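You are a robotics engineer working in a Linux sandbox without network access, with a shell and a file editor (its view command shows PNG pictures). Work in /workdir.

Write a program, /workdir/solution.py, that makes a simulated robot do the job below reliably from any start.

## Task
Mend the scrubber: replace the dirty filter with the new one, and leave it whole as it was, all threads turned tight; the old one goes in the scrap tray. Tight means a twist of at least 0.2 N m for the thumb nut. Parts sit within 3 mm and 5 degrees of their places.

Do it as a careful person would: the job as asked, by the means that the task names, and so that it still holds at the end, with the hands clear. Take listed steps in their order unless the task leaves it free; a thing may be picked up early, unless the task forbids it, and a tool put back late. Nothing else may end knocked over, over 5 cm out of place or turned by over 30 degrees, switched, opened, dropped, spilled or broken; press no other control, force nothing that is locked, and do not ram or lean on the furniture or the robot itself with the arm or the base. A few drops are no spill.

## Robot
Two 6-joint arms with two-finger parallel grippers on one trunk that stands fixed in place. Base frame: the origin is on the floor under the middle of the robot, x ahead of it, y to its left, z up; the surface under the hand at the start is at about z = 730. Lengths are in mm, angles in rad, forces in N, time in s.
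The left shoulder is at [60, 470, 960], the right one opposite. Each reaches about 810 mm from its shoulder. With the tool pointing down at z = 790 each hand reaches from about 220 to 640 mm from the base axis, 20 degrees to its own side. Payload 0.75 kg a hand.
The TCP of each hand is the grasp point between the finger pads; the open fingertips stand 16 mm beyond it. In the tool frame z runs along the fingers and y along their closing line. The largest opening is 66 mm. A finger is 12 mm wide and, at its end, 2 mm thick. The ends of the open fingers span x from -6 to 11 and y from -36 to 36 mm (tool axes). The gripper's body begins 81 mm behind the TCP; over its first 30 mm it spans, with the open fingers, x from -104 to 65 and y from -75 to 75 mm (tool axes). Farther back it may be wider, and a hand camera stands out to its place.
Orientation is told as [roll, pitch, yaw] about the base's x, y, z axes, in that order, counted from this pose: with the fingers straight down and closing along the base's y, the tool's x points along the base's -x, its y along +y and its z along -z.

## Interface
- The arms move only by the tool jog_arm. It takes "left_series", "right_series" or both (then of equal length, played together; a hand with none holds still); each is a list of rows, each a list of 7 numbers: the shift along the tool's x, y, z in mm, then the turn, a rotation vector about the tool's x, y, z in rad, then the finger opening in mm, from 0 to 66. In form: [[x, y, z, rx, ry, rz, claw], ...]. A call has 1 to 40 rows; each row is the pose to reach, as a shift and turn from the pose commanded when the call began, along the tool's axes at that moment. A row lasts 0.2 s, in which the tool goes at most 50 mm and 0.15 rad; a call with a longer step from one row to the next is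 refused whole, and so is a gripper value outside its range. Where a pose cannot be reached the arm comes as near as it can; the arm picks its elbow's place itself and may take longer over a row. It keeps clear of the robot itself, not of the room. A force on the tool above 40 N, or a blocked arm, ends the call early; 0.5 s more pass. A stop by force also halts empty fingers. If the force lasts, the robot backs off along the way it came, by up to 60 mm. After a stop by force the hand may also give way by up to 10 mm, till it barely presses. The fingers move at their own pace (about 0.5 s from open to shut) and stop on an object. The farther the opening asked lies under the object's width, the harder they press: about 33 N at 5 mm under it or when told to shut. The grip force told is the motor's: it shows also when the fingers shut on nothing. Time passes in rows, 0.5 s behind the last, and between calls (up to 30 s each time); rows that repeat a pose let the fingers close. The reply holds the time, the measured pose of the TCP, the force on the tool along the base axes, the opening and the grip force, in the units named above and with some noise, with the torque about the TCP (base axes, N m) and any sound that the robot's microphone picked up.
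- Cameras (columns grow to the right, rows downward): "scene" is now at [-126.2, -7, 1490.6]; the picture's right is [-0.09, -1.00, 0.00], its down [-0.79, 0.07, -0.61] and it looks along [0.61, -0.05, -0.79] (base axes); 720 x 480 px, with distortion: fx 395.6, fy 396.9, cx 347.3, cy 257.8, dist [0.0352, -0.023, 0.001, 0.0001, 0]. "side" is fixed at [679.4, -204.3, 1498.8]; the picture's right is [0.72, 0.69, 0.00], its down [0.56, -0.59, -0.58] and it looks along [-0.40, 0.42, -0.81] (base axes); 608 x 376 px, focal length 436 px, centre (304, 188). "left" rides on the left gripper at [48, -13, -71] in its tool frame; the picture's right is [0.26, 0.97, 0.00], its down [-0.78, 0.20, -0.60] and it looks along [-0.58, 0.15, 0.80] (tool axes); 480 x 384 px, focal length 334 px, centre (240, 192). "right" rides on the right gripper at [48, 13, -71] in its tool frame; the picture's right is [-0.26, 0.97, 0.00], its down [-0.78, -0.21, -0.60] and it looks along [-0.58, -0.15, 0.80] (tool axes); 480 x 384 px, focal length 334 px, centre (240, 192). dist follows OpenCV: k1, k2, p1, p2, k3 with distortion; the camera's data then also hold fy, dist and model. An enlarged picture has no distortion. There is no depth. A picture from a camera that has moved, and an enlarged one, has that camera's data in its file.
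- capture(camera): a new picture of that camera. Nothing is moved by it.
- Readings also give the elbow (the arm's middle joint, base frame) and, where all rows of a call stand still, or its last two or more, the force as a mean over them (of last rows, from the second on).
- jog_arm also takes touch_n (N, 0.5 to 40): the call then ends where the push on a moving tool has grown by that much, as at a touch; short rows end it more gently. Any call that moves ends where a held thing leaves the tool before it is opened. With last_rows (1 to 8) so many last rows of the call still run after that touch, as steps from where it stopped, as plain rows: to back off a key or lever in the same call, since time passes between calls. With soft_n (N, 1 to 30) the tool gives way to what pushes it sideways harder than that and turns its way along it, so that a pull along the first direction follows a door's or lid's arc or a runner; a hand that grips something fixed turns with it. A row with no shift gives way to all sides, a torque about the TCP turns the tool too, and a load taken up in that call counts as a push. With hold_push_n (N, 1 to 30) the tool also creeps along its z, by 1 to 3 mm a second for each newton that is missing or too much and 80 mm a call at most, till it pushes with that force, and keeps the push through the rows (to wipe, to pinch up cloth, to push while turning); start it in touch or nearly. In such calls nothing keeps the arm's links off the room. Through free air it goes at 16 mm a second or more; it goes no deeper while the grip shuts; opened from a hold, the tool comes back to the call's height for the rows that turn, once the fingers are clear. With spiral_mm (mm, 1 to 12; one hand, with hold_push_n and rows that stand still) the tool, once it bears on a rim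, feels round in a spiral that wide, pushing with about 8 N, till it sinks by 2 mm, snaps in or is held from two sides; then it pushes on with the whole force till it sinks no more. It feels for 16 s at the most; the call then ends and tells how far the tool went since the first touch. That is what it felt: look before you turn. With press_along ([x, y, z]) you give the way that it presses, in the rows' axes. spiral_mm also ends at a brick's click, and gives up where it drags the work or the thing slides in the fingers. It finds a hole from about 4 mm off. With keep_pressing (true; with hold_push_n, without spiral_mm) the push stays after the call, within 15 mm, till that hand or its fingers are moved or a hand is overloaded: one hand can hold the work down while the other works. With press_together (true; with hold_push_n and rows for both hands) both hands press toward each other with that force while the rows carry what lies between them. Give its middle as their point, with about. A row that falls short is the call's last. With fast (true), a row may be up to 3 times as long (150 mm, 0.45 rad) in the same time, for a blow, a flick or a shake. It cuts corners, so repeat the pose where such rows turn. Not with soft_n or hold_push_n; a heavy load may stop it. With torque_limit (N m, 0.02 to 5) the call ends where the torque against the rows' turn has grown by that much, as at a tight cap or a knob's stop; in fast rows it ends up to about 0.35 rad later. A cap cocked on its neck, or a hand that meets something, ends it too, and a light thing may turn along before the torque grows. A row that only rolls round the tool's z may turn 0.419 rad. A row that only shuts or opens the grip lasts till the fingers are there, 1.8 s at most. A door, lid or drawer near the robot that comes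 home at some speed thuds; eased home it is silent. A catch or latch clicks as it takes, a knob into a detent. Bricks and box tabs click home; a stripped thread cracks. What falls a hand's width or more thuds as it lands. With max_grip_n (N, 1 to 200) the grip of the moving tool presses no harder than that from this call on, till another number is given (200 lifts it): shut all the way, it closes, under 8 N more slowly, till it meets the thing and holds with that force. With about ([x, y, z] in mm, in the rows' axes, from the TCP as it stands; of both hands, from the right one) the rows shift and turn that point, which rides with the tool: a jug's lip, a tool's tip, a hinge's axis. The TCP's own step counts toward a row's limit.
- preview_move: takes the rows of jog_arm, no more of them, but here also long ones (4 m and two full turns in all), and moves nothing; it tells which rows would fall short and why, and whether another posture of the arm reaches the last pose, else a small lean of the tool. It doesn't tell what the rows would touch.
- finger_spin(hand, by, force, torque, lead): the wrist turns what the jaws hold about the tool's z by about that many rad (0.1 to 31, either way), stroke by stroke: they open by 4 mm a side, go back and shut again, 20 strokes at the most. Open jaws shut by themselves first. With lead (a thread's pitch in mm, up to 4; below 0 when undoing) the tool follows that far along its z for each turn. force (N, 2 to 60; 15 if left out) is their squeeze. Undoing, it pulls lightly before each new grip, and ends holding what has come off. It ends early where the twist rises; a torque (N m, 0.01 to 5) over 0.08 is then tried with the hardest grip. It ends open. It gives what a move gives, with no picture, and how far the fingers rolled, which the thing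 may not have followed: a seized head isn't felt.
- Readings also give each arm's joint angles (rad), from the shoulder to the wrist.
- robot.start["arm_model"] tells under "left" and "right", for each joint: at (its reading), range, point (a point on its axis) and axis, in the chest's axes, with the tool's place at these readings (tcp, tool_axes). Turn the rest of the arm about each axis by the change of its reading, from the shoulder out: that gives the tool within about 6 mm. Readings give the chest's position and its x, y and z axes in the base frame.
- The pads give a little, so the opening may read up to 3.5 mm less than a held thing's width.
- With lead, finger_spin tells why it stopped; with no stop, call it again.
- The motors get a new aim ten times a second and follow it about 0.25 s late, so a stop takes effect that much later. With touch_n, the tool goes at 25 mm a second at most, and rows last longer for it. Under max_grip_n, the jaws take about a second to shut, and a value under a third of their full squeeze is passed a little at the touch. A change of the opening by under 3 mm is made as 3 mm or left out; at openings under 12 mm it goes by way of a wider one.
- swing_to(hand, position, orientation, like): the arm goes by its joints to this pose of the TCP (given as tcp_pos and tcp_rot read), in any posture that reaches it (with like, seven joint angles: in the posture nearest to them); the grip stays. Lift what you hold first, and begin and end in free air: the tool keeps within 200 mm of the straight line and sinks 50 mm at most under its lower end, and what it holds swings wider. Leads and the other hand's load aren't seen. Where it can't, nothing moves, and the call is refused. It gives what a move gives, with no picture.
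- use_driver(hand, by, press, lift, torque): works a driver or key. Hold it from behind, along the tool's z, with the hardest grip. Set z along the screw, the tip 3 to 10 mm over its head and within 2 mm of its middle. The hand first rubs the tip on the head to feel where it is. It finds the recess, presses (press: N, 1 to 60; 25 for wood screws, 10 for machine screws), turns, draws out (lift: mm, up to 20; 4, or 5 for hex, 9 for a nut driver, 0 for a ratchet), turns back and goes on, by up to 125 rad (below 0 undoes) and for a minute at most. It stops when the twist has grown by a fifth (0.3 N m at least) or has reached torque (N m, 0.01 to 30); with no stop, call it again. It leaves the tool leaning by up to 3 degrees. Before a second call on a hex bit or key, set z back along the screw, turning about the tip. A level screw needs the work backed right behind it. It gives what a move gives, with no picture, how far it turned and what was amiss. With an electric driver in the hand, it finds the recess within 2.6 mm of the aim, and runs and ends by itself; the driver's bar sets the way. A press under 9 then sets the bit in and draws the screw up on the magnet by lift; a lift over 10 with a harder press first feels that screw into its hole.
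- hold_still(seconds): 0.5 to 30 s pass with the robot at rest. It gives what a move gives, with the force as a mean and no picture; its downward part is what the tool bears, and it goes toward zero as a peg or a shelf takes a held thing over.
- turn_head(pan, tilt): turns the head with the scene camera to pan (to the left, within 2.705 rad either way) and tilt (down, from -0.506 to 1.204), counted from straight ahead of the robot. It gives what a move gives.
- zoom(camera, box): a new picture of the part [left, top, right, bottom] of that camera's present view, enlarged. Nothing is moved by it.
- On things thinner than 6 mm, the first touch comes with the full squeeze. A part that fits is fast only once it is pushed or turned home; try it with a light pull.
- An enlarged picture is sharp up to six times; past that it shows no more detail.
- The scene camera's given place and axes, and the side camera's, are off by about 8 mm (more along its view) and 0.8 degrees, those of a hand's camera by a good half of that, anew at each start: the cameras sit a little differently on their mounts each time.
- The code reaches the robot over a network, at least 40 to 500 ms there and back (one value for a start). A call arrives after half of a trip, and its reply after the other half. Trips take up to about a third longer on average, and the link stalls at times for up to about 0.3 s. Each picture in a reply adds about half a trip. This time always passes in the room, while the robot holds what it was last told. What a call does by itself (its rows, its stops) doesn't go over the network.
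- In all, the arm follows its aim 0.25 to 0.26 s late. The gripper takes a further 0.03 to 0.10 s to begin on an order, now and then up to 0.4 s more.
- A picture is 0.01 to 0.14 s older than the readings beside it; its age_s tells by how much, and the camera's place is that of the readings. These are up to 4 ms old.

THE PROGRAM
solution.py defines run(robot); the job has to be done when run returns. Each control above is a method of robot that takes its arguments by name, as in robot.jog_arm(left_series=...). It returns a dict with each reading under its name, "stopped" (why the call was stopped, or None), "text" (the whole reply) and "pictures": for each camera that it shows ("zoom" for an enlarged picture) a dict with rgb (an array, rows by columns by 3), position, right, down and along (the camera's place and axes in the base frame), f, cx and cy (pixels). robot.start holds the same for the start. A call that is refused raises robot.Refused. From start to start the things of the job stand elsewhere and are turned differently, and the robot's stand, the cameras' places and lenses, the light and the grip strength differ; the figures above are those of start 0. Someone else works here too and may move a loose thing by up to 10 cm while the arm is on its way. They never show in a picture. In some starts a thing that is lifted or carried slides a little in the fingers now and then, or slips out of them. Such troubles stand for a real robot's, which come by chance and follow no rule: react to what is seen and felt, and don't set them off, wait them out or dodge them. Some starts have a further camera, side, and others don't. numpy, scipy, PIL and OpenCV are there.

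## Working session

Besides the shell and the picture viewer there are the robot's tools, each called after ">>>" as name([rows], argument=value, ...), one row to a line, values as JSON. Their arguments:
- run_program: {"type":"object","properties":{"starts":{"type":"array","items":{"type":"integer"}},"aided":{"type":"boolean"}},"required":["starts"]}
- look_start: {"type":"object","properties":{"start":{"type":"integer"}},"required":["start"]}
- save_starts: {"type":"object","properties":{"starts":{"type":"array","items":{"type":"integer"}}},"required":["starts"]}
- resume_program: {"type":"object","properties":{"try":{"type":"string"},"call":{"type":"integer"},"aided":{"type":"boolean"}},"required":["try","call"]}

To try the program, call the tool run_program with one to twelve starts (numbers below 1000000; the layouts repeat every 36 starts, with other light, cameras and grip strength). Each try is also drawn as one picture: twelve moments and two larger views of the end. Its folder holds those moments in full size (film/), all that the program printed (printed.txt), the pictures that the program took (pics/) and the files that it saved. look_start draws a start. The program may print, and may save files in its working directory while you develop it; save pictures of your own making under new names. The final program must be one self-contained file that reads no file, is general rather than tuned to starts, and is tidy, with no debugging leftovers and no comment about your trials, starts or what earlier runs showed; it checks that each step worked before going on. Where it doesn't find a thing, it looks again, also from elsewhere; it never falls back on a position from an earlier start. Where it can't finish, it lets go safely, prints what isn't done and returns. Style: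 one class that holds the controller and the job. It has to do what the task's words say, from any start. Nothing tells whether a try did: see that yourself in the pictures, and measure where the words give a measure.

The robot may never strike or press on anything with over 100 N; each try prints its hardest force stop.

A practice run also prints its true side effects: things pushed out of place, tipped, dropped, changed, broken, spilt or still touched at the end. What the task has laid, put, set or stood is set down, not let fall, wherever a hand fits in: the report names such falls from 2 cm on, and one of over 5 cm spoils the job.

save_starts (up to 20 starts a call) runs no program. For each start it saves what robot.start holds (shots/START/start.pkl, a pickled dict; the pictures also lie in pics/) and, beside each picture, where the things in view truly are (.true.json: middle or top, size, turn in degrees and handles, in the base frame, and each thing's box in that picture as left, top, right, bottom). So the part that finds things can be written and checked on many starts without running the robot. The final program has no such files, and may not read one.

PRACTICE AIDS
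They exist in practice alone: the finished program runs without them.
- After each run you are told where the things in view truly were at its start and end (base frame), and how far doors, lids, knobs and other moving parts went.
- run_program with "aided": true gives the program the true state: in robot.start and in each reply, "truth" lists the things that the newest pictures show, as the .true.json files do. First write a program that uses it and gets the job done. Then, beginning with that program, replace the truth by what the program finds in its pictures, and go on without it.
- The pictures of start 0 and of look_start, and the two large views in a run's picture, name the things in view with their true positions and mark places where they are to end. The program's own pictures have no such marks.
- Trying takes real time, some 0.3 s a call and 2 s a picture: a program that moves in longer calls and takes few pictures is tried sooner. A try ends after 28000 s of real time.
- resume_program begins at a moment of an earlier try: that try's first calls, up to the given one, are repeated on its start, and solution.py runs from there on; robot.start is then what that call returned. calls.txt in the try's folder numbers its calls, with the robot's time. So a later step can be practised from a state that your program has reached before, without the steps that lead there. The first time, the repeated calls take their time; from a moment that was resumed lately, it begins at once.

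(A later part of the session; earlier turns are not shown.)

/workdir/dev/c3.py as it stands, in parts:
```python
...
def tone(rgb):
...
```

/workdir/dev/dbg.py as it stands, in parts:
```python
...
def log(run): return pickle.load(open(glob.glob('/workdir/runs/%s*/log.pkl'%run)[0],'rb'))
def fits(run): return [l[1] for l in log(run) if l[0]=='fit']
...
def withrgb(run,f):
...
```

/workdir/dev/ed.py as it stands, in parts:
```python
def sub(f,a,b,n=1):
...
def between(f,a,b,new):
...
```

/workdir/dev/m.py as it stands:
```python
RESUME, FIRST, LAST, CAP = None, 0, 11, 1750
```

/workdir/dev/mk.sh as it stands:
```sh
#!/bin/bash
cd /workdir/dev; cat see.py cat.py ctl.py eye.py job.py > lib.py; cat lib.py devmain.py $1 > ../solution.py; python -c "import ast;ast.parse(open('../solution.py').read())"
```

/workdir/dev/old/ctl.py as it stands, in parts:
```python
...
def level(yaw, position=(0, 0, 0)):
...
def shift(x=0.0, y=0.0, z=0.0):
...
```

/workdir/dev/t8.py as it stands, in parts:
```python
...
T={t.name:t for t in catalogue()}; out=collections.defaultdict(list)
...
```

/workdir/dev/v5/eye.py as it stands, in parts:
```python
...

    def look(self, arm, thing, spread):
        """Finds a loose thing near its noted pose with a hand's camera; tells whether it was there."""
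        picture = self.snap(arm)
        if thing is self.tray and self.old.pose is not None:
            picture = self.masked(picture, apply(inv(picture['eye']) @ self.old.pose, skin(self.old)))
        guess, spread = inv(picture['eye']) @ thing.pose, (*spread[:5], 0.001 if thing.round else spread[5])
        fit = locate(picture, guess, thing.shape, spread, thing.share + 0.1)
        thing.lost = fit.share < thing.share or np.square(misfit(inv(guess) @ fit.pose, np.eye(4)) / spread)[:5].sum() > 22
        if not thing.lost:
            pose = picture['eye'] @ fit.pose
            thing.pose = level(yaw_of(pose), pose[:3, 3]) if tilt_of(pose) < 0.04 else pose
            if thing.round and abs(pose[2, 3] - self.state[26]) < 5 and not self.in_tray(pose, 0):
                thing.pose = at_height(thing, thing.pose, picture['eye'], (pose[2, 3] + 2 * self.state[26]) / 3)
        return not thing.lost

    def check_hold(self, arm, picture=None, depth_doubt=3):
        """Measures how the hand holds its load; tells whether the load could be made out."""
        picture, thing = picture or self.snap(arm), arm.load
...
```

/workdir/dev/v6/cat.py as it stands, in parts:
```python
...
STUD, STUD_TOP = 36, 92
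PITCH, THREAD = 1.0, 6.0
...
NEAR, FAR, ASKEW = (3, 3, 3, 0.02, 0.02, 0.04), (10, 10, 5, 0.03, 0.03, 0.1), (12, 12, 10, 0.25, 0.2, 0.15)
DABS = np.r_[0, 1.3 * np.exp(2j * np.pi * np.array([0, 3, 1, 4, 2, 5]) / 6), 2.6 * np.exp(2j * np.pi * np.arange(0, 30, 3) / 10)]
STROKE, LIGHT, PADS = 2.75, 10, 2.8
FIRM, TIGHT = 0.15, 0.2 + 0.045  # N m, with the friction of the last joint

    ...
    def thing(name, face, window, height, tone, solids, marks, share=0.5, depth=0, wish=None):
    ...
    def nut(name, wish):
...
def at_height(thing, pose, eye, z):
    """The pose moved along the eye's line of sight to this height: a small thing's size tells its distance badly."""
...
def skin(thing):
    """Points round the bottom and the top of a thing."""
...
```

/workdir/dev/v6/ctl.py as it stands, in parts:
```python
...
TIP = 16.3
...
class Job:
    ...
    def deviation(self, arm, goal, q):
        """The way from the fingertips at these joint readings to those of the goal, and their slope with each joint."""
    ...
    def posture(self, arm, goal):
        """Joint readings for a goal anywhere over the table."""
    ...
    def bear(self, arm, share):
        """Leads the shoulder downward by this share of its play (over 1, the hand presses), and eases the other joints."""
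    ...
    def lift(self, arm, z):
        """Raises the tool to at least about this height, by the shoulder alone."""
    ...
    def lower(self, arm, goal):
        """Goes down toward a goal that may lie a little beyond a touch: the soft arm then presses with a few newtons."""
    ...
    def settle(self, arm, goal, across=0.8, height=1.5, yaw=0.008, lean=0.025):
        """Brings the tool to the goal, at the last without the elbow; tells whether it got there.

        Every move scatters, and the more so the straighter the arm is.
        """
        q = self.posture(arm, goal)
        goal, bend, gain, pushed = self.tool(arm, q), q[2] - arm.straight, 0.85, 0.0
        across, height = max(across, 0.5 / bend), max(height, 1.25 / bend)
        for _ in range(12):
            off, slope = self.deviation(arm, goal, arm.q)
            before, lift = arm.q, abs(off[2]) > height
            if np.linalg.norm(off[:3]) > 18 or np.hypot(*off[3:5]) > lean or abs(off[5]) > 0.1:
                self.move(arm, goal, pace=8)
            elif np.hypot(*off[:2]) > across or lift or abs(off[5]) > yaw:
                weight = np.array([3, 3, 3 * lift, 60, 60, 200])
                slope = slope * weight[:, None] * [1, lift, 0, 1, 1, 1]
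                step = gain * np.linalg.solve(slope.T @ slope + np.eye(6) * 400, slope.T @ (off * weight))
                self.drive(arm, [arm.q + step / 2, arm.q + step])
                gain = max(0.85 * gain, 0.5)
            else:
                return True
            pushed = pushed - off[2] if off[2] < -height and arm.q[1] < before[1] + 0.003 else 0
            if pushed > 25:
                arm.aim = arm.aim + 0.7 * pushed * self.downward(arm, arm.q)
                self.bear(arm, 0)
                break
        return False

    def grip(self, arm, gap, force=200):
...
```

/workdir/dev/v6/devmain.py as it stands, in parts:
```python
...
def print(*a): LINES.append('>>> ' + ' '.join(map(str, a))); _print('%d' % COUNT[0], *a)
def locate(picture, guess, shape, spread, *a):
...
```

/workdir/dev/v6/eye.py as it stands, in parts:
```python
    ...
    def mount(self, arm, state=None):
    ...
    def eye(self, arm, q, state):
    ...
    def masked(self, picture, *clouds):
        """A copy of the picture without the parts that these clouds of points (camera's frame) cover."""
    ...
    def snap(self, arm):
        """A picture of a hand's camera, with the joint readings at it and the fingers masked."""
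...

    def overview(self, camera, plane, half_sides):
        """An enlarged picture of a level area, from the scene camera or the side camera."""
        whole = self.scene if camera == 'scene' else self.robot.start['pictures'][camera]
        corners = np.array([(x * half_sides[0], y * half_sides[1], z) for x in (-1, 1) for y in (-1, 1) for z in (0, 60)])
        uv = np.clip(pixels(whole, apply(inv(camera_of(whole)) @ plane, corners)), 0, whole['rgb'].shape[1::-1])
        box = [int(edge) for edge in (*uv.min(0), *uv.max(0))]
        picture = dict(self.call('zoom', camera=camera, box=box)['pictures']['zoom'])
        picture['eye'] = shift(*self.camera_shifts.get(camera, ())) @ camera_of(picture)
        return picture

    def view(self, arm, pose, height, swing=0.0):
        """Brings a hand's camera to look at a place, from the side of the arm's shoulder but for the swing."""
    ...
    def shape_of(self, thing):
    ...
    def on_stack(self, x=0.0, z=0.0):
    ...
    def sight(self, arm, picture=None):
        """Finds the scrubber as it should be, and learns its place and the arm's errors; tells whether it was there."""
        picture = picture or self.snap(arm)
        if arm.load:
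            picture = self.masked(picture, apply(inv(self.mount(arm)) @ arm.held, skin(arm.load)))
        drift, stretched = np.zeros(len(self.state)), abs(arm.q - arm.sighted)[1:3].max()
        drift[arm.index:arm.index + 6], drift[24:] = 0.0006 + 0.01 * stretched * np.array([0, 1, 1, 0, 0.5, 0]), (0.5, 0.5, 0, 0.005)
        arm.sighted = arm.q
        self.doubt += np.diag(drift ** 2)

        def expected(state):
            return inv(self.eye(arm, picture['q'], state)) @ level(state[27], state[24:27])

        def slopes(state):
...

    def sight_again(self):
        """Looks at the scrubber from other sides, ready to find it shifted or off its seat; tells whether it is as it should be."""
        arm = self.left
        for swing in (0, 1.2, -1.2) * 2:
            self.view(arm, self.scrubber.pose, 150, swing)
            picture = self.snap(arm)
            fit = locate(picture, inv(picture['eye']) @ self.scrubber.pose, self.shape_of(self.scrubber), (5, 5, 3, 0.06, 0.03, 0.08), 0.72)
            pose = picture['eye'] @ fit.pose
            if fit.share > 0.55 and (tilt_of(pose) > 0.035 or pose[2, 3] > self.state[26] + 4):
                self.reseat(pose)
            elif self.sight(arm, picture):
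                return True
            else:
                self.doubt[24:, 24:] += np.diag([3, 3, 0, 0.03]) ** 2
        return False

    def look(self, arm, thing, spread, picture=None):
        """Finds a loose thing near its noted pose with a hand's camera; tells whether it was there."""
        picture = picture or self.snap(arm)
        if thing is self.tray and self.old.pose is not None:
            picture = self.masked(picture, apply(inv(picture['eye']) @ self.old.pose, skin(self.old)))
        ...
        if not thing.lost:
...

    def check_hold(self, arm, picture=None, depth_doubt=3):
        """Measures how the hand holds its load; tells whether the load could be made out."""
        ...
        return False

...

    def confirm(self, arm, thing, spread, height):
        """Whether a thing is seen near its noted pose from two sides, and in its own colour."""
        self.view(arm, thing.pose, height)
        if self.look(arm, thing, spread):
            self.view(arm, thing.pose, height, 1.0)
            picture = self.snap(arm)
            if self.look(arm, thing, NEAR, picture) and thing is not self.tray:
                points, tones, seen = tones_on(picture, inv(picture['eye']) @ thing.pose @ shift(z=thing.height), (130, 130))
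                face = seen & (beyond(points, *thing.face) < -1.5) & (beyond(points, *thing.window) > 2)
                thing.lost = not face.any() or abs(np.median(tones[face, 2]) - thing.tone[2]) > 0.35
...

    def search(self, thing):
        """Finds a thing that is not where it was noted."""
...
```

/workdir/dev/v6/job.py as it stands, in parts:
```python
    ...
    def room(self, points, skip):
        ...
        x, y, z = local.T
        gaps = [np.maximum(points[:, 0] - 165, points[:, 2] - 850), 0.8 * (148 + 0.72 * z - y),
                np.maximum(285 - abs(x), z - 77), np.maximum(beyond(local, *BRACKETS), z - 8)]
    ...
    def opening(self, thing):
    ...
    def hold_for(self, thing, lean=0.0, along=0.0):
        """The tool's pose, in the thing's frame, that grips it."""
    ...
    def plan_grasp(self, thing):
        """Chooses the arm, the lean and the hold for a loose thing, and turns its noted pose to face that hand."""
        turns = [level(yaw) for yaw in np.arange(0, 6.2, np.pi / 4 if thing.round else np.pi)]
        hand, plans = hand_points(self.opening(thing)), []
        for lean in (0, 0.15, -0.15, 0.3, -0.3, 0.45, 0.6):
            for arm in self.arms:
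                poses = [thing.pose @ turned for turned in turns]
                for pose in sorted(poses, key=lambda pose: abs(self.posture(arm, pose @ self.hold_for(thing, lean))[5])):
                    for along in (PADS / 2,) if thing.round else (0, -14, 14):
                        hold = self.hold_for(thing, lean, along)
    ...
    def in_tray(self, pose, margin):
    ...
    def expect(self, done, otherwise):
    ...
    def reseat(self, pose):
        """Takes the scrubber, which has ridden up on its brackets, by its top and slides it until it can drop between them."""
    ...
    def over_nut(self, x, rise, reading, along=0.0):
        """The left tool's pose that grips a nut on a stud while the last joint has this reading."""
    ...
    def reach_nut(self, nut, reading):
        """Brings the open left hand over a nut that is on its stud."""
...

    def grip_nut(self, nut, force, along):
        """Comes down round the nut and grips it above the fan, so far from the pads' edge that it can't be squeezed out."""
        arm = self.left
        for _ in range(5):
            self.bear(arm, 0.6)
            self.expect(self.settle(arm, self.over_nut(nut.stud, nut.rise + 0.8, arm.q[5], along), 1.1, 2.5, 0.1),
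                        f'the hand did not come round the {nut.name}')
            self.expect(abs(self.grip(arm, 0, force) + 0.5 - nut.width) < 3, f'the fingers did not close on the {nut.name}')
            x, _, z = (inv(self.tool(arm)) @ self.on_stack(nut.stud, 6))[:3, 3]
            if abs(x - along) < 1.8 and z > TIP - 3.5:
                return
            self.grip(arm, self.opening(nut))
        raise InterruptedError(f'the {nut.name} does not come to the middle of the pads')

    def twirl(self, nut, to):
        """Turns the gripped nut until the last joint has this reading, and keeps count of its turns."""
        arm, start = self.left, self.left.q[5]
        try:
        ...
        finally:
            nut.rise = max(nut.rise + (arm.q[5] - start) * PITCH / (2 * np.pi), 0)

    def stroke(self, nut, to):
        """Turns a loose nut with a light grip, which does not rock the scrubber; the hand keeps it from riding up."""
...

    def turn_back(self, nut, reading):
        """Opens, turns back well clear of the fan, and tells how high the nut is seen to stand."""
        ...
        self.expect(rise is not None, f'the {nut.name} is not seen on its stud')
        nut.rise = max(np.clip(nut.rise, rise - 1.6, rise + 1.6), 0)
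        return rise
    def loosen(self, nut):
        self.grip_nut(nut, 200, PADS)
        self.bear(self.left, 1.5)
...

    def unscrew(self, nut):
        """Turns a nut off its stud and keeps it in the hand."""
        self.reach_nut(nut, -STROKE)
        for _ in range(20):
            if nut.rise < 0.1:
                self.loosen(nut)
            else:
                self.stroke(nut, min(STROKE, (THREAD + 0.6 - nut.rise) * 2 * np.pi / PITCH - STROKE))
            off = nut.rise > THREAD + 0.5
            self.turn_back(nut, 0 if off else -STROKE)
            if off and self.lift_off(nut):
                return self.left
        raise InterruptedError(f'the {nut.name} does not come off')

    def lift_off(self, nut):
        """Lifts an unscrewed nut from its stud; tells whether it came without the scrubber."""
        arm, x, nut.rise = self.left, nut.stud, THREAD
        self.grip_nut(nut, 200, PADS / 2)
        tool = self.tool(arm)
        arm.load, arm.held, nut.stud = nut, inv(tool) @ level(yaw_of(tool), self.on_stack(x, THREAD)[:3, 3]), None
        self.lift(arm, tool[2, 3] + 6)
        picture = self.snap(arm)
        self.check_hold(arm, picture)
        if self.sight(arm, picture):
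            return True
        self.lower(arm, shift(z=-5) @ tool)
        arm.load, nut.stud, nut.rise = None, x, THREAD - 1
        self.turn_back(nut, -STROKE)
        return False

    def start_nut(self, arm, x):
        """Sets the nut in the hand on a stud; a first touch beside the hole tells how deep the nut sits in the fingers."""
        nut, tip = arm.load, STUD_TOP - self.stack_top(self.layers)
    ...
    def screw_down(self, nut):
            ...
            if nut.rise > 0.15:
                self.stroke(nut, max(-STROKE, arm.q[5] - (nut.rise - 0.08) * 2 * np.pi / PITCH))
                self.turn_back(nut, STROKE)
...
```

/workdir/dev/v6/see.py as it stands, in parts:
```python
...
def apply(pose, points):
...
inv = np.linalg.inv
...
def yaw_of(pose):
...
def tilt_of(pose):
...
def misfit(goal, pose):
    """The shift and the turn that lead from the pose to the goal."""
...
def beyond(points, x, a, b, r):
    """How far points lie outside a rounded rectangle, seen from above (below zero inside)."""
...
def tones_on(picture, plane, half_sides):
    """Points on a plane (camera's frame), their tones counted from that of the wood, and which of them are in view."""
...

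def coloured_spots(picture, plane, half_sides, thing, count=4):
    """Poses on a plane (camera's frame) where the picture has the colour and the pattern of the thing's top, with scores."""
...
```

```bash
cd /workdir/dev && python - <<'E'
from ed import *
between('job.py','    def grip_nut(','    def twirl(','''    def grip_nut(self, nut, force, along):
        """Comes down round the nut and grips it above the fan, so far from the pads' edge that it can't be squeezed out."""
        arm = self.left
        for _ in range(6):
            self.bear(arm, 0.6)
            self.expect(self.settle(arm, self.over_nut(nut.stud, max(nut.rise - 1, 0.3), arm.q[5], along), 1.1, 2.5, 0.1),
                        f'the hand did not come round the {nut.name}')
            self.bear(arm, 0.5)
            closed = abs(self.grip(arm, 0, force) + 0.5 - nut.width) < 3
            x, _, height = (inv(self.tool(arm)) @ self.on_stack(nut.stud))[:3, 3] - (along, 0, TIP)
            if closed and (nut.rise == THREAD or abs(x) < 1.8 and 2 < height < nut.rise + 9.5):
                return
            self.expect(closed or height > nut.rise + 9.5, f'the fingers did not close on the {nut.name}')
            self.grip(arm, self.opening(nut))
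        raise InterruptedError(f'the {nut.name} does not come to the middle of the pads')

''')
sub('job.py','nut.rise = max(nut.rise + (arm.q[5] - start) * PITCH / (2 * np.pi), 0)','nut.rise = np.clip(nut.rise + (arm.q[5] - start) * PITCH / (2 * np.pi), 0, THREAD)')
between('job.py','    def stroke(','    def turn_back(','''    def stroke(self, nut, rise):
        """Turns a loose nut toward this height, as far as the wrist goes, with a light grip that does not rock the scrubber."""
        self.grip_nut(nut, LIGHT, CENTRED)
        self.twirl(nut, np.clip(self.left.q[5] + (rise - nut.rise) * 2 * np.pi / PITCH, -STROKE, STROKE))

''')
sub('job.py','def turn_back(self, nut, reading):','def turn_back(self, nut, reading):')
sub('job.py','nut.rise = max(np.clip(nut.rise, rise - 1.6, rise + 1.6), 0)','nut.rise = np.clip(np.clip(nut.rise, rise - 1.8, rise + 1.8), 0, THREAD)')
between('job.py','    def unscrew(','    def start_nut(','''    def unscrew(self, nut):
        """Turns a nut off its stud and keeps it in the hand; the fingers stay shut after a stroke that may have freed it."""
        self.reach_nut(nut, -STROKE)
        for _ in range(20):
            if nut.rise < 0.1:
                self.loosen(nut)
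            elif nut.rise < THREAD - 0.5:
                self.stroke(nut, THREAD - 0.35)
            else:
                self.stroke(nut, THREAD + 1)
                if self.lift_off(nut):
                    return self.left
            self.turn_back(nut, -STROKE)
        raise InterruptedError(f'the {nut.name} does not come off')

    def lift_off(self, nut):
        """Lifts the gripped nut from its stud, and puts it back if the scrubber comes along; tells whether it came alone."""
        arm, x = self.left, nut.stud
        self.expect(abs(self.grip(arm, 0) + 1 - nut.width) < 4, f'the fingers lost the {nut.name}')
        tool = self.tool(arm)
        arm.load, arm.held, nut.stud = nut, inv(tool) @ level(yaw_of(tool), self.on_stack(x, THREAD)[:3, 3]), None
        self.lift(arm, tool[2, 3] + 9)
        picture = self.snap(arm)
        self.check_hold(arm, picture)
        share, pose = self.stance(arm, picture)
        if share < 0.35 or apply(inv(self.scrubber.pose) @ pose, (x, 0, STUD_TOP))[2] < STUD_TOP + 4:
            return True
        self.lower(arm, shift(z=-5) @ tool)
        arm.load, nut.stud, nut.rise = None, x, THREAD - 0.4
        return False

''')
sub('job.py','self.stroke(nut, max(-STROKE, arm.q[5] - (nut.rise - 0.08) * 2 * np.pi / PITCH))','self.stroke(nut, 0.08)')
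sub('job.py','(PADS / 2,) if thing.round','(CENTRED,) if thing.round')
sub('job.py','self.grip_nut(nut, 200, PADS)','self.grip_nut(nut, 200, DEEP)',2)
sub('cat.py','STROKE, LIGHT, PADS = 2.75, 10, 2.8\n','STROKE, LIGHT = 2.75, 10\nCENTRED, DEEP = 1.1, 2.8  # where a nut is gripped along the tool\'s x: near the wrist\'s axis, or well within the pads\n')
sub('job.py','points[:, 0] - 165','points[:, 0] - 176')
sub('job.py','''                for pose in sorted(poses, key=lambda pose: abs(self.posture(arm, pose @ self.hold_for(thing, lean))[5])):
''','''                if thing not in (self.fan, self.cartridge):
                    poses.sort(key=lambda pose: abs(self.posture(arm, pose @ self.hold_for(thing, lean))[5]))
                for pose in poses:
''')
sub('job.py','''"""Chooses the arm, the lean and the hold for a loose thing, and turns its noted pose to face that hand."""''','''"""Chooses the arm, the lean and the hold for a loose thing, and turns its noted pose to face that hand.

        The scrubber's own layers keep their way round where they can.
        """''')
# settle
sub('ctl.py','''        for _ in range(12):
            off, slope = self.deviation(arm, goal, arm.q)
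''','''        for tries in range(12):
            if tries > 4:
                across, height = 1.1 * across, 1.1 * height
            off, slope = self.deviation(arm, goal, arm.q)
''')
# eyes
sub('eye.py','''        picture = picture or self.snap(arm)
        if arm.load:
            picture = self.masked(picture, apply(inv(self.mount(arm)) @ arm.held, skin(arm.load)))
        drift,''','''        picture = self.past_load(arm, picture or self.snap(arm))
        drift,''')
sub('eye.py','''    def overview(self''','''    def past_load(self, arm, picture):
        return self.masked(picture, apply(inv(self.mount(arm)) @ arm.held, skin(arm.load))) if arm.load else picture

    def overview(self''')
between('eye.py','    def sight_again(','    def look(','''    def stance(self, arm, picture):
        """How well the scrubber is seen and its pose, which may be off its seat."""
        fit = locate(self.past_load(arm, picture), inv(picture['eye']) @ self.scrubber.pose, self.shape_of(self.scrubber),
                     (5, 5, 5, 0.06, 0.05, 0.08), 0.72)
        return fit.share, picture['eye'] @ fit.pose

    def sight_again(self):
        """Looks at the scrubber from other sides, ready to find it shifted or off its seat; tells whether it is as it should be."""
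        arm = self.left
        for swing in (0, 1.2, -1.2) * 2:
            self.view(arm, self.scrubber.pose, 150, swing)
            picture = self.snap(arm)
            share, pose = self.stance(arm, picture)
            if share > 0.55 and (tilt_of(pose) > 0.045 or pose[2, 3] > self.state[26] + 4.5):
                self.reseat(pose)
            elif self.sight(arm, picture):
                return True
            else:
                self.doubt[24:, 24:] += np.diag([3, 3, 0, 0.03]) ** 2
        return False

''')
E
cat t8.py; cat t5.py
```

```text
from dbg import *
import re,sys,collections
T={t.name:t for t in catalogue()}; out=collections.defaultdict(list)
for run in sorted(d for d in os.listdir('../runs') if d[:3] in('020',)):
    F=fits(run)
    for l in open('../runs/%s/trace.txt'%run):
        m=re.search(r'look (left|right) (.*) True #(\d+) (\S+)',l)
        if m and m[2]!='scrap tray':
            f=F[int(m[3])]; t=T[m[2]]; p=withrgb(run,f)
            pts,tones,seen=tones_on(p,f['fit']['pose']@shift(z=t.height),(130,130))
            face=seen&(beyond(pts,*t.face)<-1.5)&(beyond(pts,*t.window)>2); hub=seen&(beyond(pts,*disc(6))<0)
            out[m[2].replace('left ','').replace('right ','')].append((run[-3:],m[3],m[4],np.median(tones[face],0),np.median(tones[hub],0) if hub.any() else None))
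for k,v in out.items():
    A=np.array([x[3] for x in v]); print(k,T.get(k,T['left nut']).tone,len(v),'mean',A.mean(0),'sd',A.std(0),'min',A.min(0),'max',A.max(0),'share',min(x[2] for x in v))
for x in out['fan']: print(*x) if x[0] in('t72','t90') else None
from col import *
import time, lib
lib.camera_mount=lambda p,told,g: told
def ps(p,S): q=inv(S)@p; return '(%4.0f %4.0f %4.0f)'%(q[0,3],q[1,3],np.degrees(yaw_of(q)))
import sys
for s in (range(36) if len(sys.argv)<2 else map(int,sys.argv[1:])):
    st=pickle.load(open('../shots/%d/start.pkl'%s,'rb')); T=truth(s); t0=time.time()
    j=Job(SimpleNamespace(start=st)); c=T['air scrubber base']['centre']
    j.note_scrubber(np.r_[np.zeros(24),c[0],c[1],739,-np.pi/2]); S=j.scrubber.pose
    j.tray.pose=shift(c[0]+20,c[1]+165,739); f=T['filter']; j.new.pose=level(np.radians(f['yaw']),(*f['centre'][:2],739))
    out='%2d %d,%d new%s '%(s,c[0],c[1],ps(j.new.pose,S))
    def aside(arm,th,hold):
        arm.load,arm.held=th,inv(hold); th.pose=None
        th.pose=j.free_place(arm,[]); arm.load=None
        return ps(th.pose,S)+('!%.0f'%j.shortfall(arm,th.pose@hold) if j.shortfall(arm,th.pose@hold)>0 else '')
    def plan(th):
        arm,lean,hold=j.plan_grasp(th); g=th.pose@hold
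        return arm,hold,'[%s %.2f %.0f r%.0f s%.0f]'%(arm.hand[0],lean,(hold@shift(3,0,TIP))[0,3]*(not th.round),j.room(apply(g,hand_points(j.opening(th))),th),j.shortfall(arm,g))
    try:
        for n in j.nuts: n.stud=None; out+=aside(j.left,n,j.hold_for(n))
        for th in (j.fan,j.cartridge): j.layers.pop(); out+=aside(j.left,th,j.hold_for(th))
        j.layers.pop()
        for k in range(3):
            arm,hold,txt=plan(j.new); out+=txt; j.left.load=None
            arm.load,arm.held=j.new,inv(hold)
            if j.sits_well(arm): break
            out+=aside(arm,j.new,hold)
        arm.load=None; j.new.pose=None; j.layers=[j.new,j.cartridge,j.fan]
        for th in (j.cartridge,j.fan,*j.nuts):
            txt=plan(th)[2]; th.pose=None
            if not txt.startswith('[l 0.00 0 ') and not txt.startswith('[l 0.00 -0 '): out+=' '+th.name+txt
            if th is j.nuts[0]: th.stud=-36
    except RuntimeError as e: out+=' ERR '+str(e)
    print(out,'far%.0f'%j.shortfall(j.left,j.over_nut(36,0,0)),'%.0fs'%(time.time()-t0))
```

```bash
cd /workdir/dev && ./mk.sh m.py && sed -i "s/in('020',)/in('020','021')/; \$d" t8.py && cat >> t8.py <<'E'
for k,v in out.items():
    t=T.get(k,T['left nut'])
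    for x in v:
        if not abs(x[3][2]-t.tone[2])<0.25: print(k,*x)
E
(python t8.py > /tmp/t8.txt 2>&1 &) ; for a in "0 1 2 3 4 5 6 7 8" "9 10 11 12 13 14 15 16 17" "18 19 20 21 22 23 24 25 26" "27 28 29 30 31 32 33 34 35"; do python t5.py $a > /tmp/t5_${a%% *}.txt 2>&1 & done; wait; cat /tmp/t5_0.txt /tmp/t5_9.txt /tmp/t5_18.txt /tmp/t5_27.txt; sleep 5; cat /tmp/t8.txt; nproc
```

```text
 0 380,85 new( 121  -19  -50) ( -30 -127   90)( -30  -82   90)(-180 -112   90)( -98 -112   90)[l 0.00 0 r16 s0] far0 1s
 1 430,135 new( 138   31 -129) ( -30 -135   90)( -30  -90   90)(-180 -113   90)( -98 -112   90)[l 0.15 0 r24 s0](  45 -135   90)[l 0.00 0 r22 s0] far0 1s
 2 380,85 new( 110  -64  -70) ( -30 -127   90)( -30  -82   90)(-180 -112   90)( -98 -112   90)[l 0.00 0 r18 s0] far0 1s
 3 430,35 new( 124   60  164) ( -30 -135   90)( -30  -90   90)(-180 -112   90)( -98 -112   90)[r 0.00 0 r30 s0](  45 -135   90)[l 0.00 0 r22 s0] far7 1s
 4 430,35 new( 116  -96  -68) ( -30 -135   90)( -30  -90   90)(-180 -112   90)( -98 -112   90)[r 0.00 0 r43 s0](  45 -135   90)[l 0.00 0 r22 s0] far7 0s
 5 430,35 new( 133  -82 -135) ( -30 -135   90)( -30  -90   90)(-180 -112   90)( -98 -112   90)[r 0.00 0 r26 s0](  45 -135   90)[l 0.00 0 r22 s0] far7 0s
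 6 430,35 new( 104  -93 -164) ( -30 -135   90)( -30  -90   90)(-180 -112   90)( -98 -112   90)[l 0.00 -14 r13 s0] far7 0s
 7 430,35 new(  45  100 -173) ( -30 -135   90)( -30  -90   90)(-180 -112   90)( -98 -112   90)[l 0.45 14 r8 s0](  45 -135  180)[l 0.00 0 r36 s0] far7 3s
 8 380,35 new( 147   91 -162) ( -30 -127   90)( -30  -82   90)(-180 -112   90)( -98 -112   90)[r 0.00 0 r21 s0](  45 -120   90)[l 0.00 0 r22 s0] far0 0s
 9 480,85 new( 183  -51   -5) ( -30 -135   90)( -30  -90   90)(-180 -112   90)( -98 -112   90)[r 0.00 0 r35 s0](  45 -135   90)[l 0.00 0 r22 s0] far2 1s
10 430,35 new( 127   61  -42) ( -30 -135   90)( -30  -90   90)(-180 -112   90)( -98 -112   90)[r 0.00 0 r22 s0](  45 -135   90)[l 0.00 0 r22 s0] far7 1s
11 430,85 new( 148  -50  -15) ( -30 -135   90)( -30  -90   90)(-180 -112   90)( -98 -112   90)[r 0.00 0 r57 s0](  45 -135   90)[l 0.00 0 r22 s0] far0 1s
12 430,35 new(  56 -103   10) ( -30 -135   90)( -37  -90   90)(-180 -112   90)( -98 -112   90)[l 0.00 0 r14 s0] far7 1s
13 430,85 new( 178  -58  120) ( -30 -135   90)( -30  -90   90)(-180 -112   90)( -98 -112   90)[r 0.00 0 r26 s0](  45 -135   90)[l 0.00 0 r22 s0] far0 1s
14 430,35 new( 117  -38   94) ( -30 -135   90)( -30  -90   90)(-180 -112   90)( -98 -112   90)[r 0.00 0 r10 s0](  45 -135   90)[l 0.00 0 r22 s0] far7 0s
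15 430,35 new( 178  -49  -88) ( -30 -135   90)( -30  -90   90)(-180 -112   90)( -98 -112   90)[r 0.00 0 r33 s0](  45 -135   90)[l 0.00 0 r22 s0] far7 1s
16 480,85 new( 148  -63 -138) ( -30 -135   90)( -30  -90   90)(-180 -112   90)( -98 -112   90)[r 0.00 0 r36 s0](  45 -135   90)[l 0.00 0 r22 s0] far2 0s
17 430,85 new( 179   63   19) ( -30 -135   90)( -30  -90   90)(-180 -112   90)( -98 -112   90)[r 0.00 0 r26 s0](  45 -135   90)[l 0.00 0 r22 s0] far0 1s
18 380,35 new( 128   73   73) ( -30 -127   90)( -30  -82   90)(-180 -112   90)( -98 -112   90)[r 0.00 0 r29 s0](  45 -120   90)[l 0.00 0 r22 s0] far0 1s
19 430,35 new( 186   52  172) ( -30 -135   90)( -30  -90   90)(-180 -112   90)( -98 -112   90)[r 0.00 0 r29 s0](  45 -135   90)[l 0.00 0 r22 s0] far7 1s
20 430,35 new( 164  -92   75) ( -30 -135   90)( -30  -90   90)(-180 -112   90)( -98 -112   90)[r 0.00 0 r39 s0](  45 -135   90)[l 0.00 0 r22 s0] far7 1s
21 430,35 new( 122  -73  145) ( -30 -135   90)( -30  -90   90)(-180 -112   90)( -98 -112   90)[r 0.00 0 r46 s0](  45 -135   90)[l 0.00 0 r22 s0] far7 1s
22 430,35 new( 184 -100    3) ( -30 -135   90)( -30  -90   90)(-180 -112   90)( -98 -112   90)[r 0.00 0 r36 s0](  45 -135   90)[l 0.00 0 r22 s0] far7 1s
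23 380,85 new( 122  -32   40) ( -30 -127   90)( -30  -82   90)(-180 -112   90)( -98 -112   90)[l 0.00 0 r21 s0] far0 1s
24 430,85 new( 145  -72  117) ( -30 -135   90)( -30  -90   90)(-180 -112   90)( -98 -112   90)[r 0.00 0 r38 s0](  45 -135   90)[l 0.00 0 r22 s0] far0 1s
25 430,35 new( 168  -44   76) ( -30 -135   90)( -30  -90   90)(-180 -112   90)( -98 -112   90)[r 0.00 0 r36 s0](  45 -135   90)[l 0.00 0 r22 s0] far7 0s
26 430,35 new( 169   32  -21) ( -30 -135   90)( -30  -90   90)(-180 -112   90)( -98 -112   90)[r 0.00 0 r33 s0](  45 -135   90)[l 0.00 0 r22 s0] far7 1s
27 430,35 new( 208  -69   80) ( -30 -135   90)( -30  -90   90)(-180 -112   90)( -98 -112   90)[r 0.00 0 r7 s0](  45 -135   90)[l 0.00 0 r22 s0] far7 1s
28 480,85 new( 129   26  171) ( -30 -135   90)( -30  -90   90)(-180 -112   90)( -98 -112   90)[r 0.15 0 r24 s0](  45 -135   -0)[l 0.00 0 r36 s0] far2 1s
29 430,35 new( 114  -21   69) ( -30 -135   90)( -30  -90   90)(-180 -112   90)( -98 -112   90)[r 0.00 0 r8 s0](  45 -135   90)[l 0.00 0 r22 s0] far7 0s
30 480,135 new( 147 -100   11) ( -30 -135   90)( -30  -90   90)(-180 -113   90)( -98 -112   90)[l 0.00 0 r40 s0] far0 0s
31 380,85 new( 189   48   49) ( -30 -127   90)( -30  -82   90)(-180 -112   90)( -98 -112   90)[r 0.00 0 r23 s0](  45 -120   90)[l 0.00 0 r22 s0] far0 1s
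32 430,35 new(  45  -93  -20) ( -30 -135   90)( -45  -90  -90)(-180 -112   90)( -98 -150   90)[l 0.00 0 r6 s0] far7 1s
33 430,35 new(  62 -104   54) ( -30 -135   90)( -30  -90   90)(-180 -112   90)( -98 -112   90)[l 0.00 0 r21 s0] far7 0s
34 430,35 new( 194    7  170) ( -30 -135   90)( -30  -90   90)(-180 -112   90)( -98 -112   90)[r 0.00 0 r26 s0](  45 -135   90)[l 0.00 0 r22 s0] far7 1s
35 430,35 new( 180 -103  -45) ( -30 -135   90)( -30  -90   90)(-180 -112   90)( -98 -112   90)[r 0.00 0 r26 s0](  45 -135   90)[l 0.00 0 r22 s0] far7 1s
2
```

```bash
cd /workdir/dev && cat /tmp/t8.txt; grep -h "plan fan\|place fan\|plan cart\|place cart" ../runs/021_start109/trace.txt ../runs/021_start127/trace.txt ../runs/021_start116/trace.txt; python - <<'E'
from dbg import *
import re
for run in sorted(d for d in os.listdir('../runs') if d[:3]>='012'):
    try: L=[l for l in log(run) if l[0]!='fit']
    except Exception: continue
    for i,(n,a,r) in enumerate(L,1):
        t=r.get('text','')
        if 'would meet' in t:
            h='left' if 'left_series' in a else 'right'
            print(run,i,h,r[h+'_tcp_pos'],r[h+'_tcp_rot'],re.findall(r'would meet[^)]*',t)[:1])
E
```

```text
nut (-0.25, 0.03, 0.76) 131 mean [-0.23 -0.04  0.51] sd [0.32 0.09 0.33] min [-1.05 -0.26 -0.27] max [0.37 0.14 0.75] share 0.32
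fan (0.04, 0.25, 0.76) 56 mean [-0.21  0.33  0.63] sd [0.13 0.17 0.27] min [-0.71 -0.22 -0.26] max [0.02 0.6  0.99] share 0.55
cartridge (0, -0.24, -0.23) 56 mean [ 0.2  -0.24 -0.23] sd [0.16 0.03 0.03] min [-0.19 -0.32 -0.26] max [ 0.8  -0.12 -0.1 ] share 0.62
dirty filter (0, -0.04, 0.08) 27 mean [-0.03 -0.02  0.05] sd [0.14 0.04 0.05] min [-0.4  -0.05  0.01] max [0.15 0.19 0.31] share 0.64
new filter (0.8, -0.24, -0.24) 73 mean [ 0.45 -0.22 -0.24] sd [0.16 0.01 0.02] min [ 0.12 -0.26 -0.3 ] max [ 0.95 -0.19 -0.2 ] share 0.62
nut 110 91 0.32 [-0.76  0.09  0.41] [-0.78  0.05  0.68]
nut 110 92 0.42 [-0.54  0.08  0.38] [-0.64  0.06  0.64]
nut 110 93 0.36 [-0.78  0.11  0.4 ] [-0.8   0.05  0.66]
nut 110 94 0.39 [-0.59  0.08  0.43] [-0.66  0.05  0.64]
nut 110 95 0.48 [-0.39 -0.25 -0.25] [ 0.33 -0.25 -0.25]
nut 110 96 0.41 [-0.64 -0.25 -0.27] [ 0.4  -0.26 -0.27]
nut 110 97 0.53 [-0.31 -0.24 -0.26] [ 0.48 -0.24 -0.25]
nut 110 98 0.44 [-0.53 -0.25 -0.27] [ 0.39 -0.26 -0.27]
nut 110 99 0.48 [-0.36 -0.24 -0.26] [ 0.47 -0.24 -0.25]
nut 110 100 0.46 [-0.26 -0.26 -0.27] [ 0.29 -0.27 -0.26]
nut 110 101 0.39 [ 0.25 -0.22 -0.26] [ 0.55 -0.23 -0.25]
nut 110 102 0.53 [-0.13 -0.23 -0.26] [ 0.14 -0.23 -0.25]
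nut 110 103 0.46 [ 0.37 -0.22 -0.26] [ 0.54 -0.23 -0.25]
nut 110 104 0.49 [-0.19 -0.24 -0.26] [ 0.08 -0.24 -0.25]
nut 113 74 0.48 [-0.65 -0.17 -0.25] [ 0.31 -0.21 -0.26]
nut 113 76 0.57 [ 0.03 -0.22 -0.23] [ 0.24 -0.22 -0.23]
nut 113 77 0.47 [ 0.05 -0.25 -0.24] [ 0.25 -0.25 -0.24]
nut 113 78 0.58 [ 0.21 -0.22 -0.24] [ 0.35 -0.22 -0.24]
nut 113 79 0.46 [ 0.1  -0.25 -0.24] [ 0.26 -0.24 -0.24]
nut 114 81 0.48 [-0.44 -0.19 -0.25] [ 0.57 -0.22 -0.26]
nut 114 83 0.44 [-0.63 -0.23 -0.25] [ 0.17 -0.23 -0.23]
nut 114 84 0.43 [-0.34 -0.24 -0.24] [ 0.39 -0.22 -0.23]
nut 114 85 0.47 [ 0.11 -0.23 -0.24] [ 0.31 -0.23 -0.24]
nut 114 86 0.40 [ 0.17 -0.26 -0.24] [ 0.28 -0.26 -0.24]
fan t72 125 0.60 [-0.01 -0.22 -0.25] [-1.02 -0.17 -0.28]
fan t72 126 0.55 [-0.14 -0.19 -0.2 ] [-1.3  -0.15 -0.22]
fan t72 127 0.59 [-0.15 -0.21 -0.26] [-0.9  -0.17 -0.3 ]
fan t72 128 0.62 [-0.16 -0.21 -0.26] [-1.48 -0.19 -0.3 ]
fan 109 123 0.80 [-0.24  0.29  0.48] [ 0.23 -0.2  -0.17]
fan 116 122 0.78 [-0.13  0.27  0.45] [ 0.32 -0.2  -0.19]
fan 127 120 0.81 [-0.22  0.31  0.47] [ 0.23 -0.21 -0.19]
fan 135 143 0.83 [-0.07  0.24  0.35] [ 0.12 -0.21 -0.19]
268 t422 place fan [320.9 308.2 739.3] y89 t0.0
291 t468 place cartridge [317.7  99.8 739.2] y-1 t0.0
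364 t602 plan cartridge left 0 [ 3.   0.  24.3] [316.9  99.  738.9] y-1 t0.0
390 t646 plan fan left 0 [ 3.   0.  21.8] [321.1 308.3 739.7] y-91 t0.0
274 t395 place fan [316.6 217.7 739.5] y90 t0.0
296 t435 place cartridge [315.    8.7 739.5] y-0 t0.0
378 t577 plan cartridge left 0 [ 3.   0.  24.3] [315.9   8.7 740. ] y-1 t0.0
400 t611 plan fan left 0 [ 3.   0.  21.8] [317.3 216.6 740. ] y-91 t0.0
314 t534 place fan [266.4 214.2 739.6] y90 t0.0
337 t581 place cartridge [266.1   4.  739.9] y-0 t0.0
422 t750 plan cartridge left 0 [ 3.   0.  24.3] [266.    2.7 739.7] y-0 t0.0
447 t795 plan fan left 0 [ 3.   0.  21.8] [267.1 211.3 739.8] y-91 t0.0
020_start72 535 left [246.4, 109.2, 774.9] [-0.019, -0.061, -1.443] ["would meet the robot's body; short by 7.0 mm and 0.017 rad"]
020_start72 536 left [246.8, 108.9, 774.8] [-0.018, -0.061, -1.443] ["would meet the robot's body; short by 9.0 mm and 0.017 rad"]
020_start72 547 left [243.2, 113.4, 763.2] [-0.03, -0.035, -1.452] ["would meet the robot's body; short by 4.0 mm and 0.0 rad"]
020_start90 389 right [250.6, -20.5, 764.7] [-0.017, 0.066, 1.677] ["would meet the robot's body; short by 5.0 mm and 0.0 rad"]
020_start90 390 right [250.6, -20.8, 763.8] [-0.017, 0.066, 1.677] ["would meet the robot's body; short by 3.0 mm and 0.0 rad"]
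020_start90 396 right [248.6, -80.0, 764.1] [-0.005, 0.065, 1.681] ["would meet the robot's body; short by 5.0 mm and 0.0 rad"]
020_start90 397 right [247.8, -80.7, 763.0] [-0.003, 0.07, 1.681] ["would meet the robot's body; short by 3.0 mm and 0.0 rad"]
021_start116 477 left [246.6, 64.6, 763.6] [0.012, 0.021, -1.581] ["would meet the robot's body; short by 3.0 mm and 0.0 rad"]
021_start116 478 left [246.4, 64.7, 763.3] [0.011, 0.023, -1.581] ["would meet the robot's body; short by 4.0 mm and 0.0 rad"]
021_start116 495 left [247.0, 65.0, 761.6] [0.014, 0.019, -1.578] ["would meet the robot's body; short by 4.0 mm and 0.0 rad"]
021_start116 515 left [247.2, 64.7, 762.2] [0.012, 0.019, -1.581] ["would meet the robot's body; short by 4.0 mm and 0.0 rad"]
021_start116 532 left [246.5, 64.5, 763.6] [0.01, 0.018, -1.574] ["would meet the robot's body; short by 3.0 mm and 0.0 rad"]
021_start116 533 left [246.5, 64.8, 763.3] [0.01, 0.018, -1.574] ["would meet the robot's body; short by 4.0 mm and 0.017 rad"]
```

```bash
cd /workdir/dev && python - <<'E'
from ed import *
sub('job.py','points[:, 2] - 850','points[:, 2] - 866')
between('eye.py','    def look(','    def check_hold(','''    def look(self, arm, thing, spread):
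        """Finds a loose thing near its noted pose with a hand's camera; tells whether it was there."""
        picture = self.snap(arm)
        if thing is self.tray and self.old.pose is not None:
            picture = self.masked(picture, apply(inv(picture['eye']) @ self.old.pose, skin(self.old)))
        guess, spread = inv(picture['eye']) @ thing.pose, (*spread[:5], 0.001 if thing.round else spread[5])
        fit = locate(picture, guess, thing.shape, spread, thing.share + 0.1)
        thing.lost = (fit.share < thing.share or np.square(misfit(inv(guess) @ fit.pose, np.eye(4)) / spread)[:5].sum() > 22
                      or thing is not self.tray and not has_colour(picture, fit.pose, thing))
        if not thing.lost:
            pose = picture['eye'] @ fit.pose
            thing.pose = level(yaw_of(pose), pose[:3, 3]) if tilt_of(pose) < 0.04 else pose
            if thing.round and abs(pose[2, 3] - self.state[26]) < 5 and not self.in_tray(pose, 0):
                thing.pose = at_height(thing, thing.pose, picture['eye'], (pose[2, 3] + 2 * self.state[26]) / 3)
        return not thing.lost

''')
between('eye.py','    def confirm(','    def search(','''    def confirm(self, arm, thing, spread, height):
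        """Whether a thing is seen near its noted pose from two sides."""
        self.view(arm, thing.pose, height)
        if self.look(arm, thing, spread):
            self.view(arm, thing.pose, height, 1.0)
            self.look(arm, thing, NEAR)
        return not thing.lost

''')
sub('see.py','def coloured_spots(','''def has_colour(picture, pose, thing):
    """Whether the top of a thing at this pose (camera's frame) shows about its own tint."""
    points, tones, seen = tones_on(picture, pose @ shift(z=thing.height), (130, 130))
    face = seen & (beyond(points, *thing.face) < -1.5) & (beyond(points, *thing.window) > 2)
    return face.any() and abs(np.median(tones[face, 2]) - thing.tone[2]) < 0.55


def coloured_spots(''')
E
./mk.sh m.py; cat > t10.py <<'E'
from dbg import *
import sys,re
for run in sys.argv[1:]:
    F=fits(run); step=0; prev=''
    for l in open(glob.glob('../runs/%s*/trace.txt'%run)[0]):
        m=re.search(r'===== (\d+)',l)
        if m: step=int(m[1])
        m=re.search(r'sight left \w+ #(\d+)',l)
        if m and re.search(r'hold \w+ nut',prev):
            f=F[int(m[1])]; p=withrgb(run,f); x=-36 if step in(1,9) else 36
            h=float(l.strip()[:-1].split()[-1])
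            if step<3 or h<7.5:
                g=f['guess']@shift(z=0 if step<3 else -8)
                fit=locate(p,g,f['shape'],(5,5,5,0.06,0.05,0.08),0.72)
                print(run[-3:],step,m[1],'h',h,'share %.2f (%.2f)'%(fit.share,f['fit']['share']),'raised %.1f'%(apply(inv(g)@fit.pose,(x,0,92))[2]-92))
        prev=l
E
python t10.py 021_start109 021_start110 021_start116 021_start118 021_start119 > /tmp/a.txt & python t10.py 021_start120 021_start122 021_start127 021_start135 021_start140 > /tmp/b.txt; wait; cat /tmp/a.txt /tmp/b.txt; python t5.py 0 2 7 8 12 18 22 23 27 31 32 33
```

```text
109 1 36 h 11.3 share 0.81 (0.81) raised 0.7
109 2 67 h 10.9 share 0.56 (0.61) raised -0.1
109 9 140 h 5.0 share 0.73 (0.72) raised 8.6
109 10 171 h 5.7 share 0.63 (0.63) raised 8.0
110 1 33 h 15.3 share 0.77 (0.78) raised 0.2
110 2 64 h 15.0 share 0.45 (0.37) raised -0.7
110 2 78 h 9.4 share 0.45 (0.41) raised -1.6
116 1 35 h 12.6 share 0.82 (0.83) raised 0.2
116 2 66 h 9.9 share 0.72 (0.73) raised 0.9
116 9 144 h 7.0 share 0.75 (0.83) raised 7.9
116 9 146 h 5.4 share 0.87 (0.87) raised 8.5
116 10 175 h 7.1 share 0.73 (0.74) raised 7.8
116 10 179 h 5.8 share 0.73 (0.73) raised 9.0
118 1 36 h 12.1 share 0.87 (0.87) raised -0.1
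118 2 67 h 13.7 share 0.60 (0.56) raised -1.0
118 9 144 h 5.5 share 0.84 (0.77) raised 6.4
118 10 175 h 5.6 share 0.65 (0.65) raised 8.3
119 1 35 h 10.1 share 0.81 (0.81) raised 0.1
119 2 66 h 16.7 share 0.74 (0.74) raised -0.6
119 9 139 h 7.3 share 0.77 (0.78) raised 9.2
119 9 141 h 5.1 share 0.77 (0.61) raised 8.0
119 10 176 h 5.5 share 0.64 (0.64) raised 7.8
120 1 34 h 10.6 share 0.85 (0.85) raised -0.1
120 2 65 h 13.9 share 0.68 (0.53) raised -0.2
120 9 135 h 5.5 share 0.85 (0.85) raised 8.5
120 10 164 h 7.0 share 0.79 (0.79) raised 8.1
120 10 168 h 5.6 share 0.76 (0.76) raised 7.7
122 1 36 h 12.9 share 0.84 (0.85) raised 0.3
122 2 79 h 12.8 share 0.71 (0.63) raised -0.2
122 9 155 h 5.2 share 0.80 (0.77) raised 8.6
122 10 184 h 6.8 share 0.69 (0.69) raised 7.4
122 10 186 h 5.2 share 0.65 (0.65) raised 7.4
127 1 33 h 14.4 share 0.85 (0.85) raised 0.1
127 2 64 h 13.4 share 0.69 (0.67) raised -0.4
127 9 136 h 5.7 share 0.68 (0.68) raised 8.2
127 10 167 h 5.5 share 0.72 (0.72) raised 7.8
135 1 36 h 10.8 share 0.85 (0.85) raised 0.3
135 9 157 h 7.0 share 0.77 (0.73) raised 6.7
135 9 161 h 5.2 share 0.73 (0.75) raised 8.6
135 10 190 h 7.1 share 0.70 (0.70) raised 7.8
135 10 194 h 5.9 share 0.66 (0.66) raised 7.8
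140 1 34 h 12.9 share 0.80 (0.80) raised 0.3
140 2 71 h 15.2 share 0.46 (0.38) raised -0.5
140 2 79 h 13.7 share 0.61 (0.45) raised -2.6
140 9 156 h 5.2 share 0.63 (0.63) raised 8.3
140 10 187 h 5.8 share 0.60 (0.60) raised 7.9
 0 380,85 new( 121  -19  -50) ( -30 -127   90)( -30  -82   90)(-180 -112   90)( -98 -112   90)[l 0.00 0 r16 s0] far0 0s
 2 380,85 new( 110  -64  -70) ( -30 -127   90)( -30  -82   90)(-180 -112   90)( -98 -112   90)[l 0.00 0 r18 s0] far0 0s
 7 430,35 new(  45  100 -173) ( -30 -135   90)( -30  -90   90)(-180 -112   90)( -98 -112   90)[l 0.45 14 r8 s0](  45 -135  180)[l 0.00 0 r36 s0] far7 1s
 8 380,35 new( 147   91 -162) ( -30 -127   90)( -30  -82   90)(-180 -112   90)( -98 -112   90)[r 0.00 0 r21 s0](  45 -120   90)[l 0.00 0 r22 s0] far0 0s
12 430,35 new(  56 -103   10) ( -30 -135   90)( -37  -90   90)(-180 -112   90)( -98 -112   90)[l 0.00 0 r14 s0] far7 0s
18 380,35 new( 128   73   73) ( -30 -127   90)( -30  -82   90)(-180 -112   90)( -98 -112   90)[r 0.00 0 r29 s0](  45 -120   90)[l 0.00 0 r22 s0] far0 0s
22 430,35 new( 184 -100    3) ( -30 -135   90)( -30  -90   90)(-180 -112   90)( -98 -112   90)[r 0.00 0 r36 s0](  45 -135   90)[l 0.00 0 r22 s0] far7 0s
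23 380,85 new( 122  -32   40) ( -30 -127   90)( -30  -82   90)(-180 -112   90)( -98 -112   90)[l 0.00 0 r21 s0] far0 0s
27 430,35 new( 208  -69   80) ( -30 -135   90)( -30  -90   90)(-180 -112   90)( -98 -112   90)[r 0.00 0 r7 s0](  45 -135   90)[l 0.00 0 r22 s0] far7 0s
31 380,85 new( 189   48   49) ( -30 -127   90)( -30  -82   90)(-180 -112   90)( -98 -112   90)[r 0.00 0 r23 s0](  45 -120   90)[l 0.00 0 r22 s0] far0 0s
32 430,35 new(  45  -93  -20) ( -30 -135   90)( -45  -90  -90)(-180 -112   90)( -98 -150   90)[l 0.00 0 r6 s0] far7 0s
33 430,35 new(  62 -104   54) ( -30 -135   90)( -30  -90   90)(-180 -112   90)( -98 -112   90)[l 0.00 0 r21 s0] far7 0s
```

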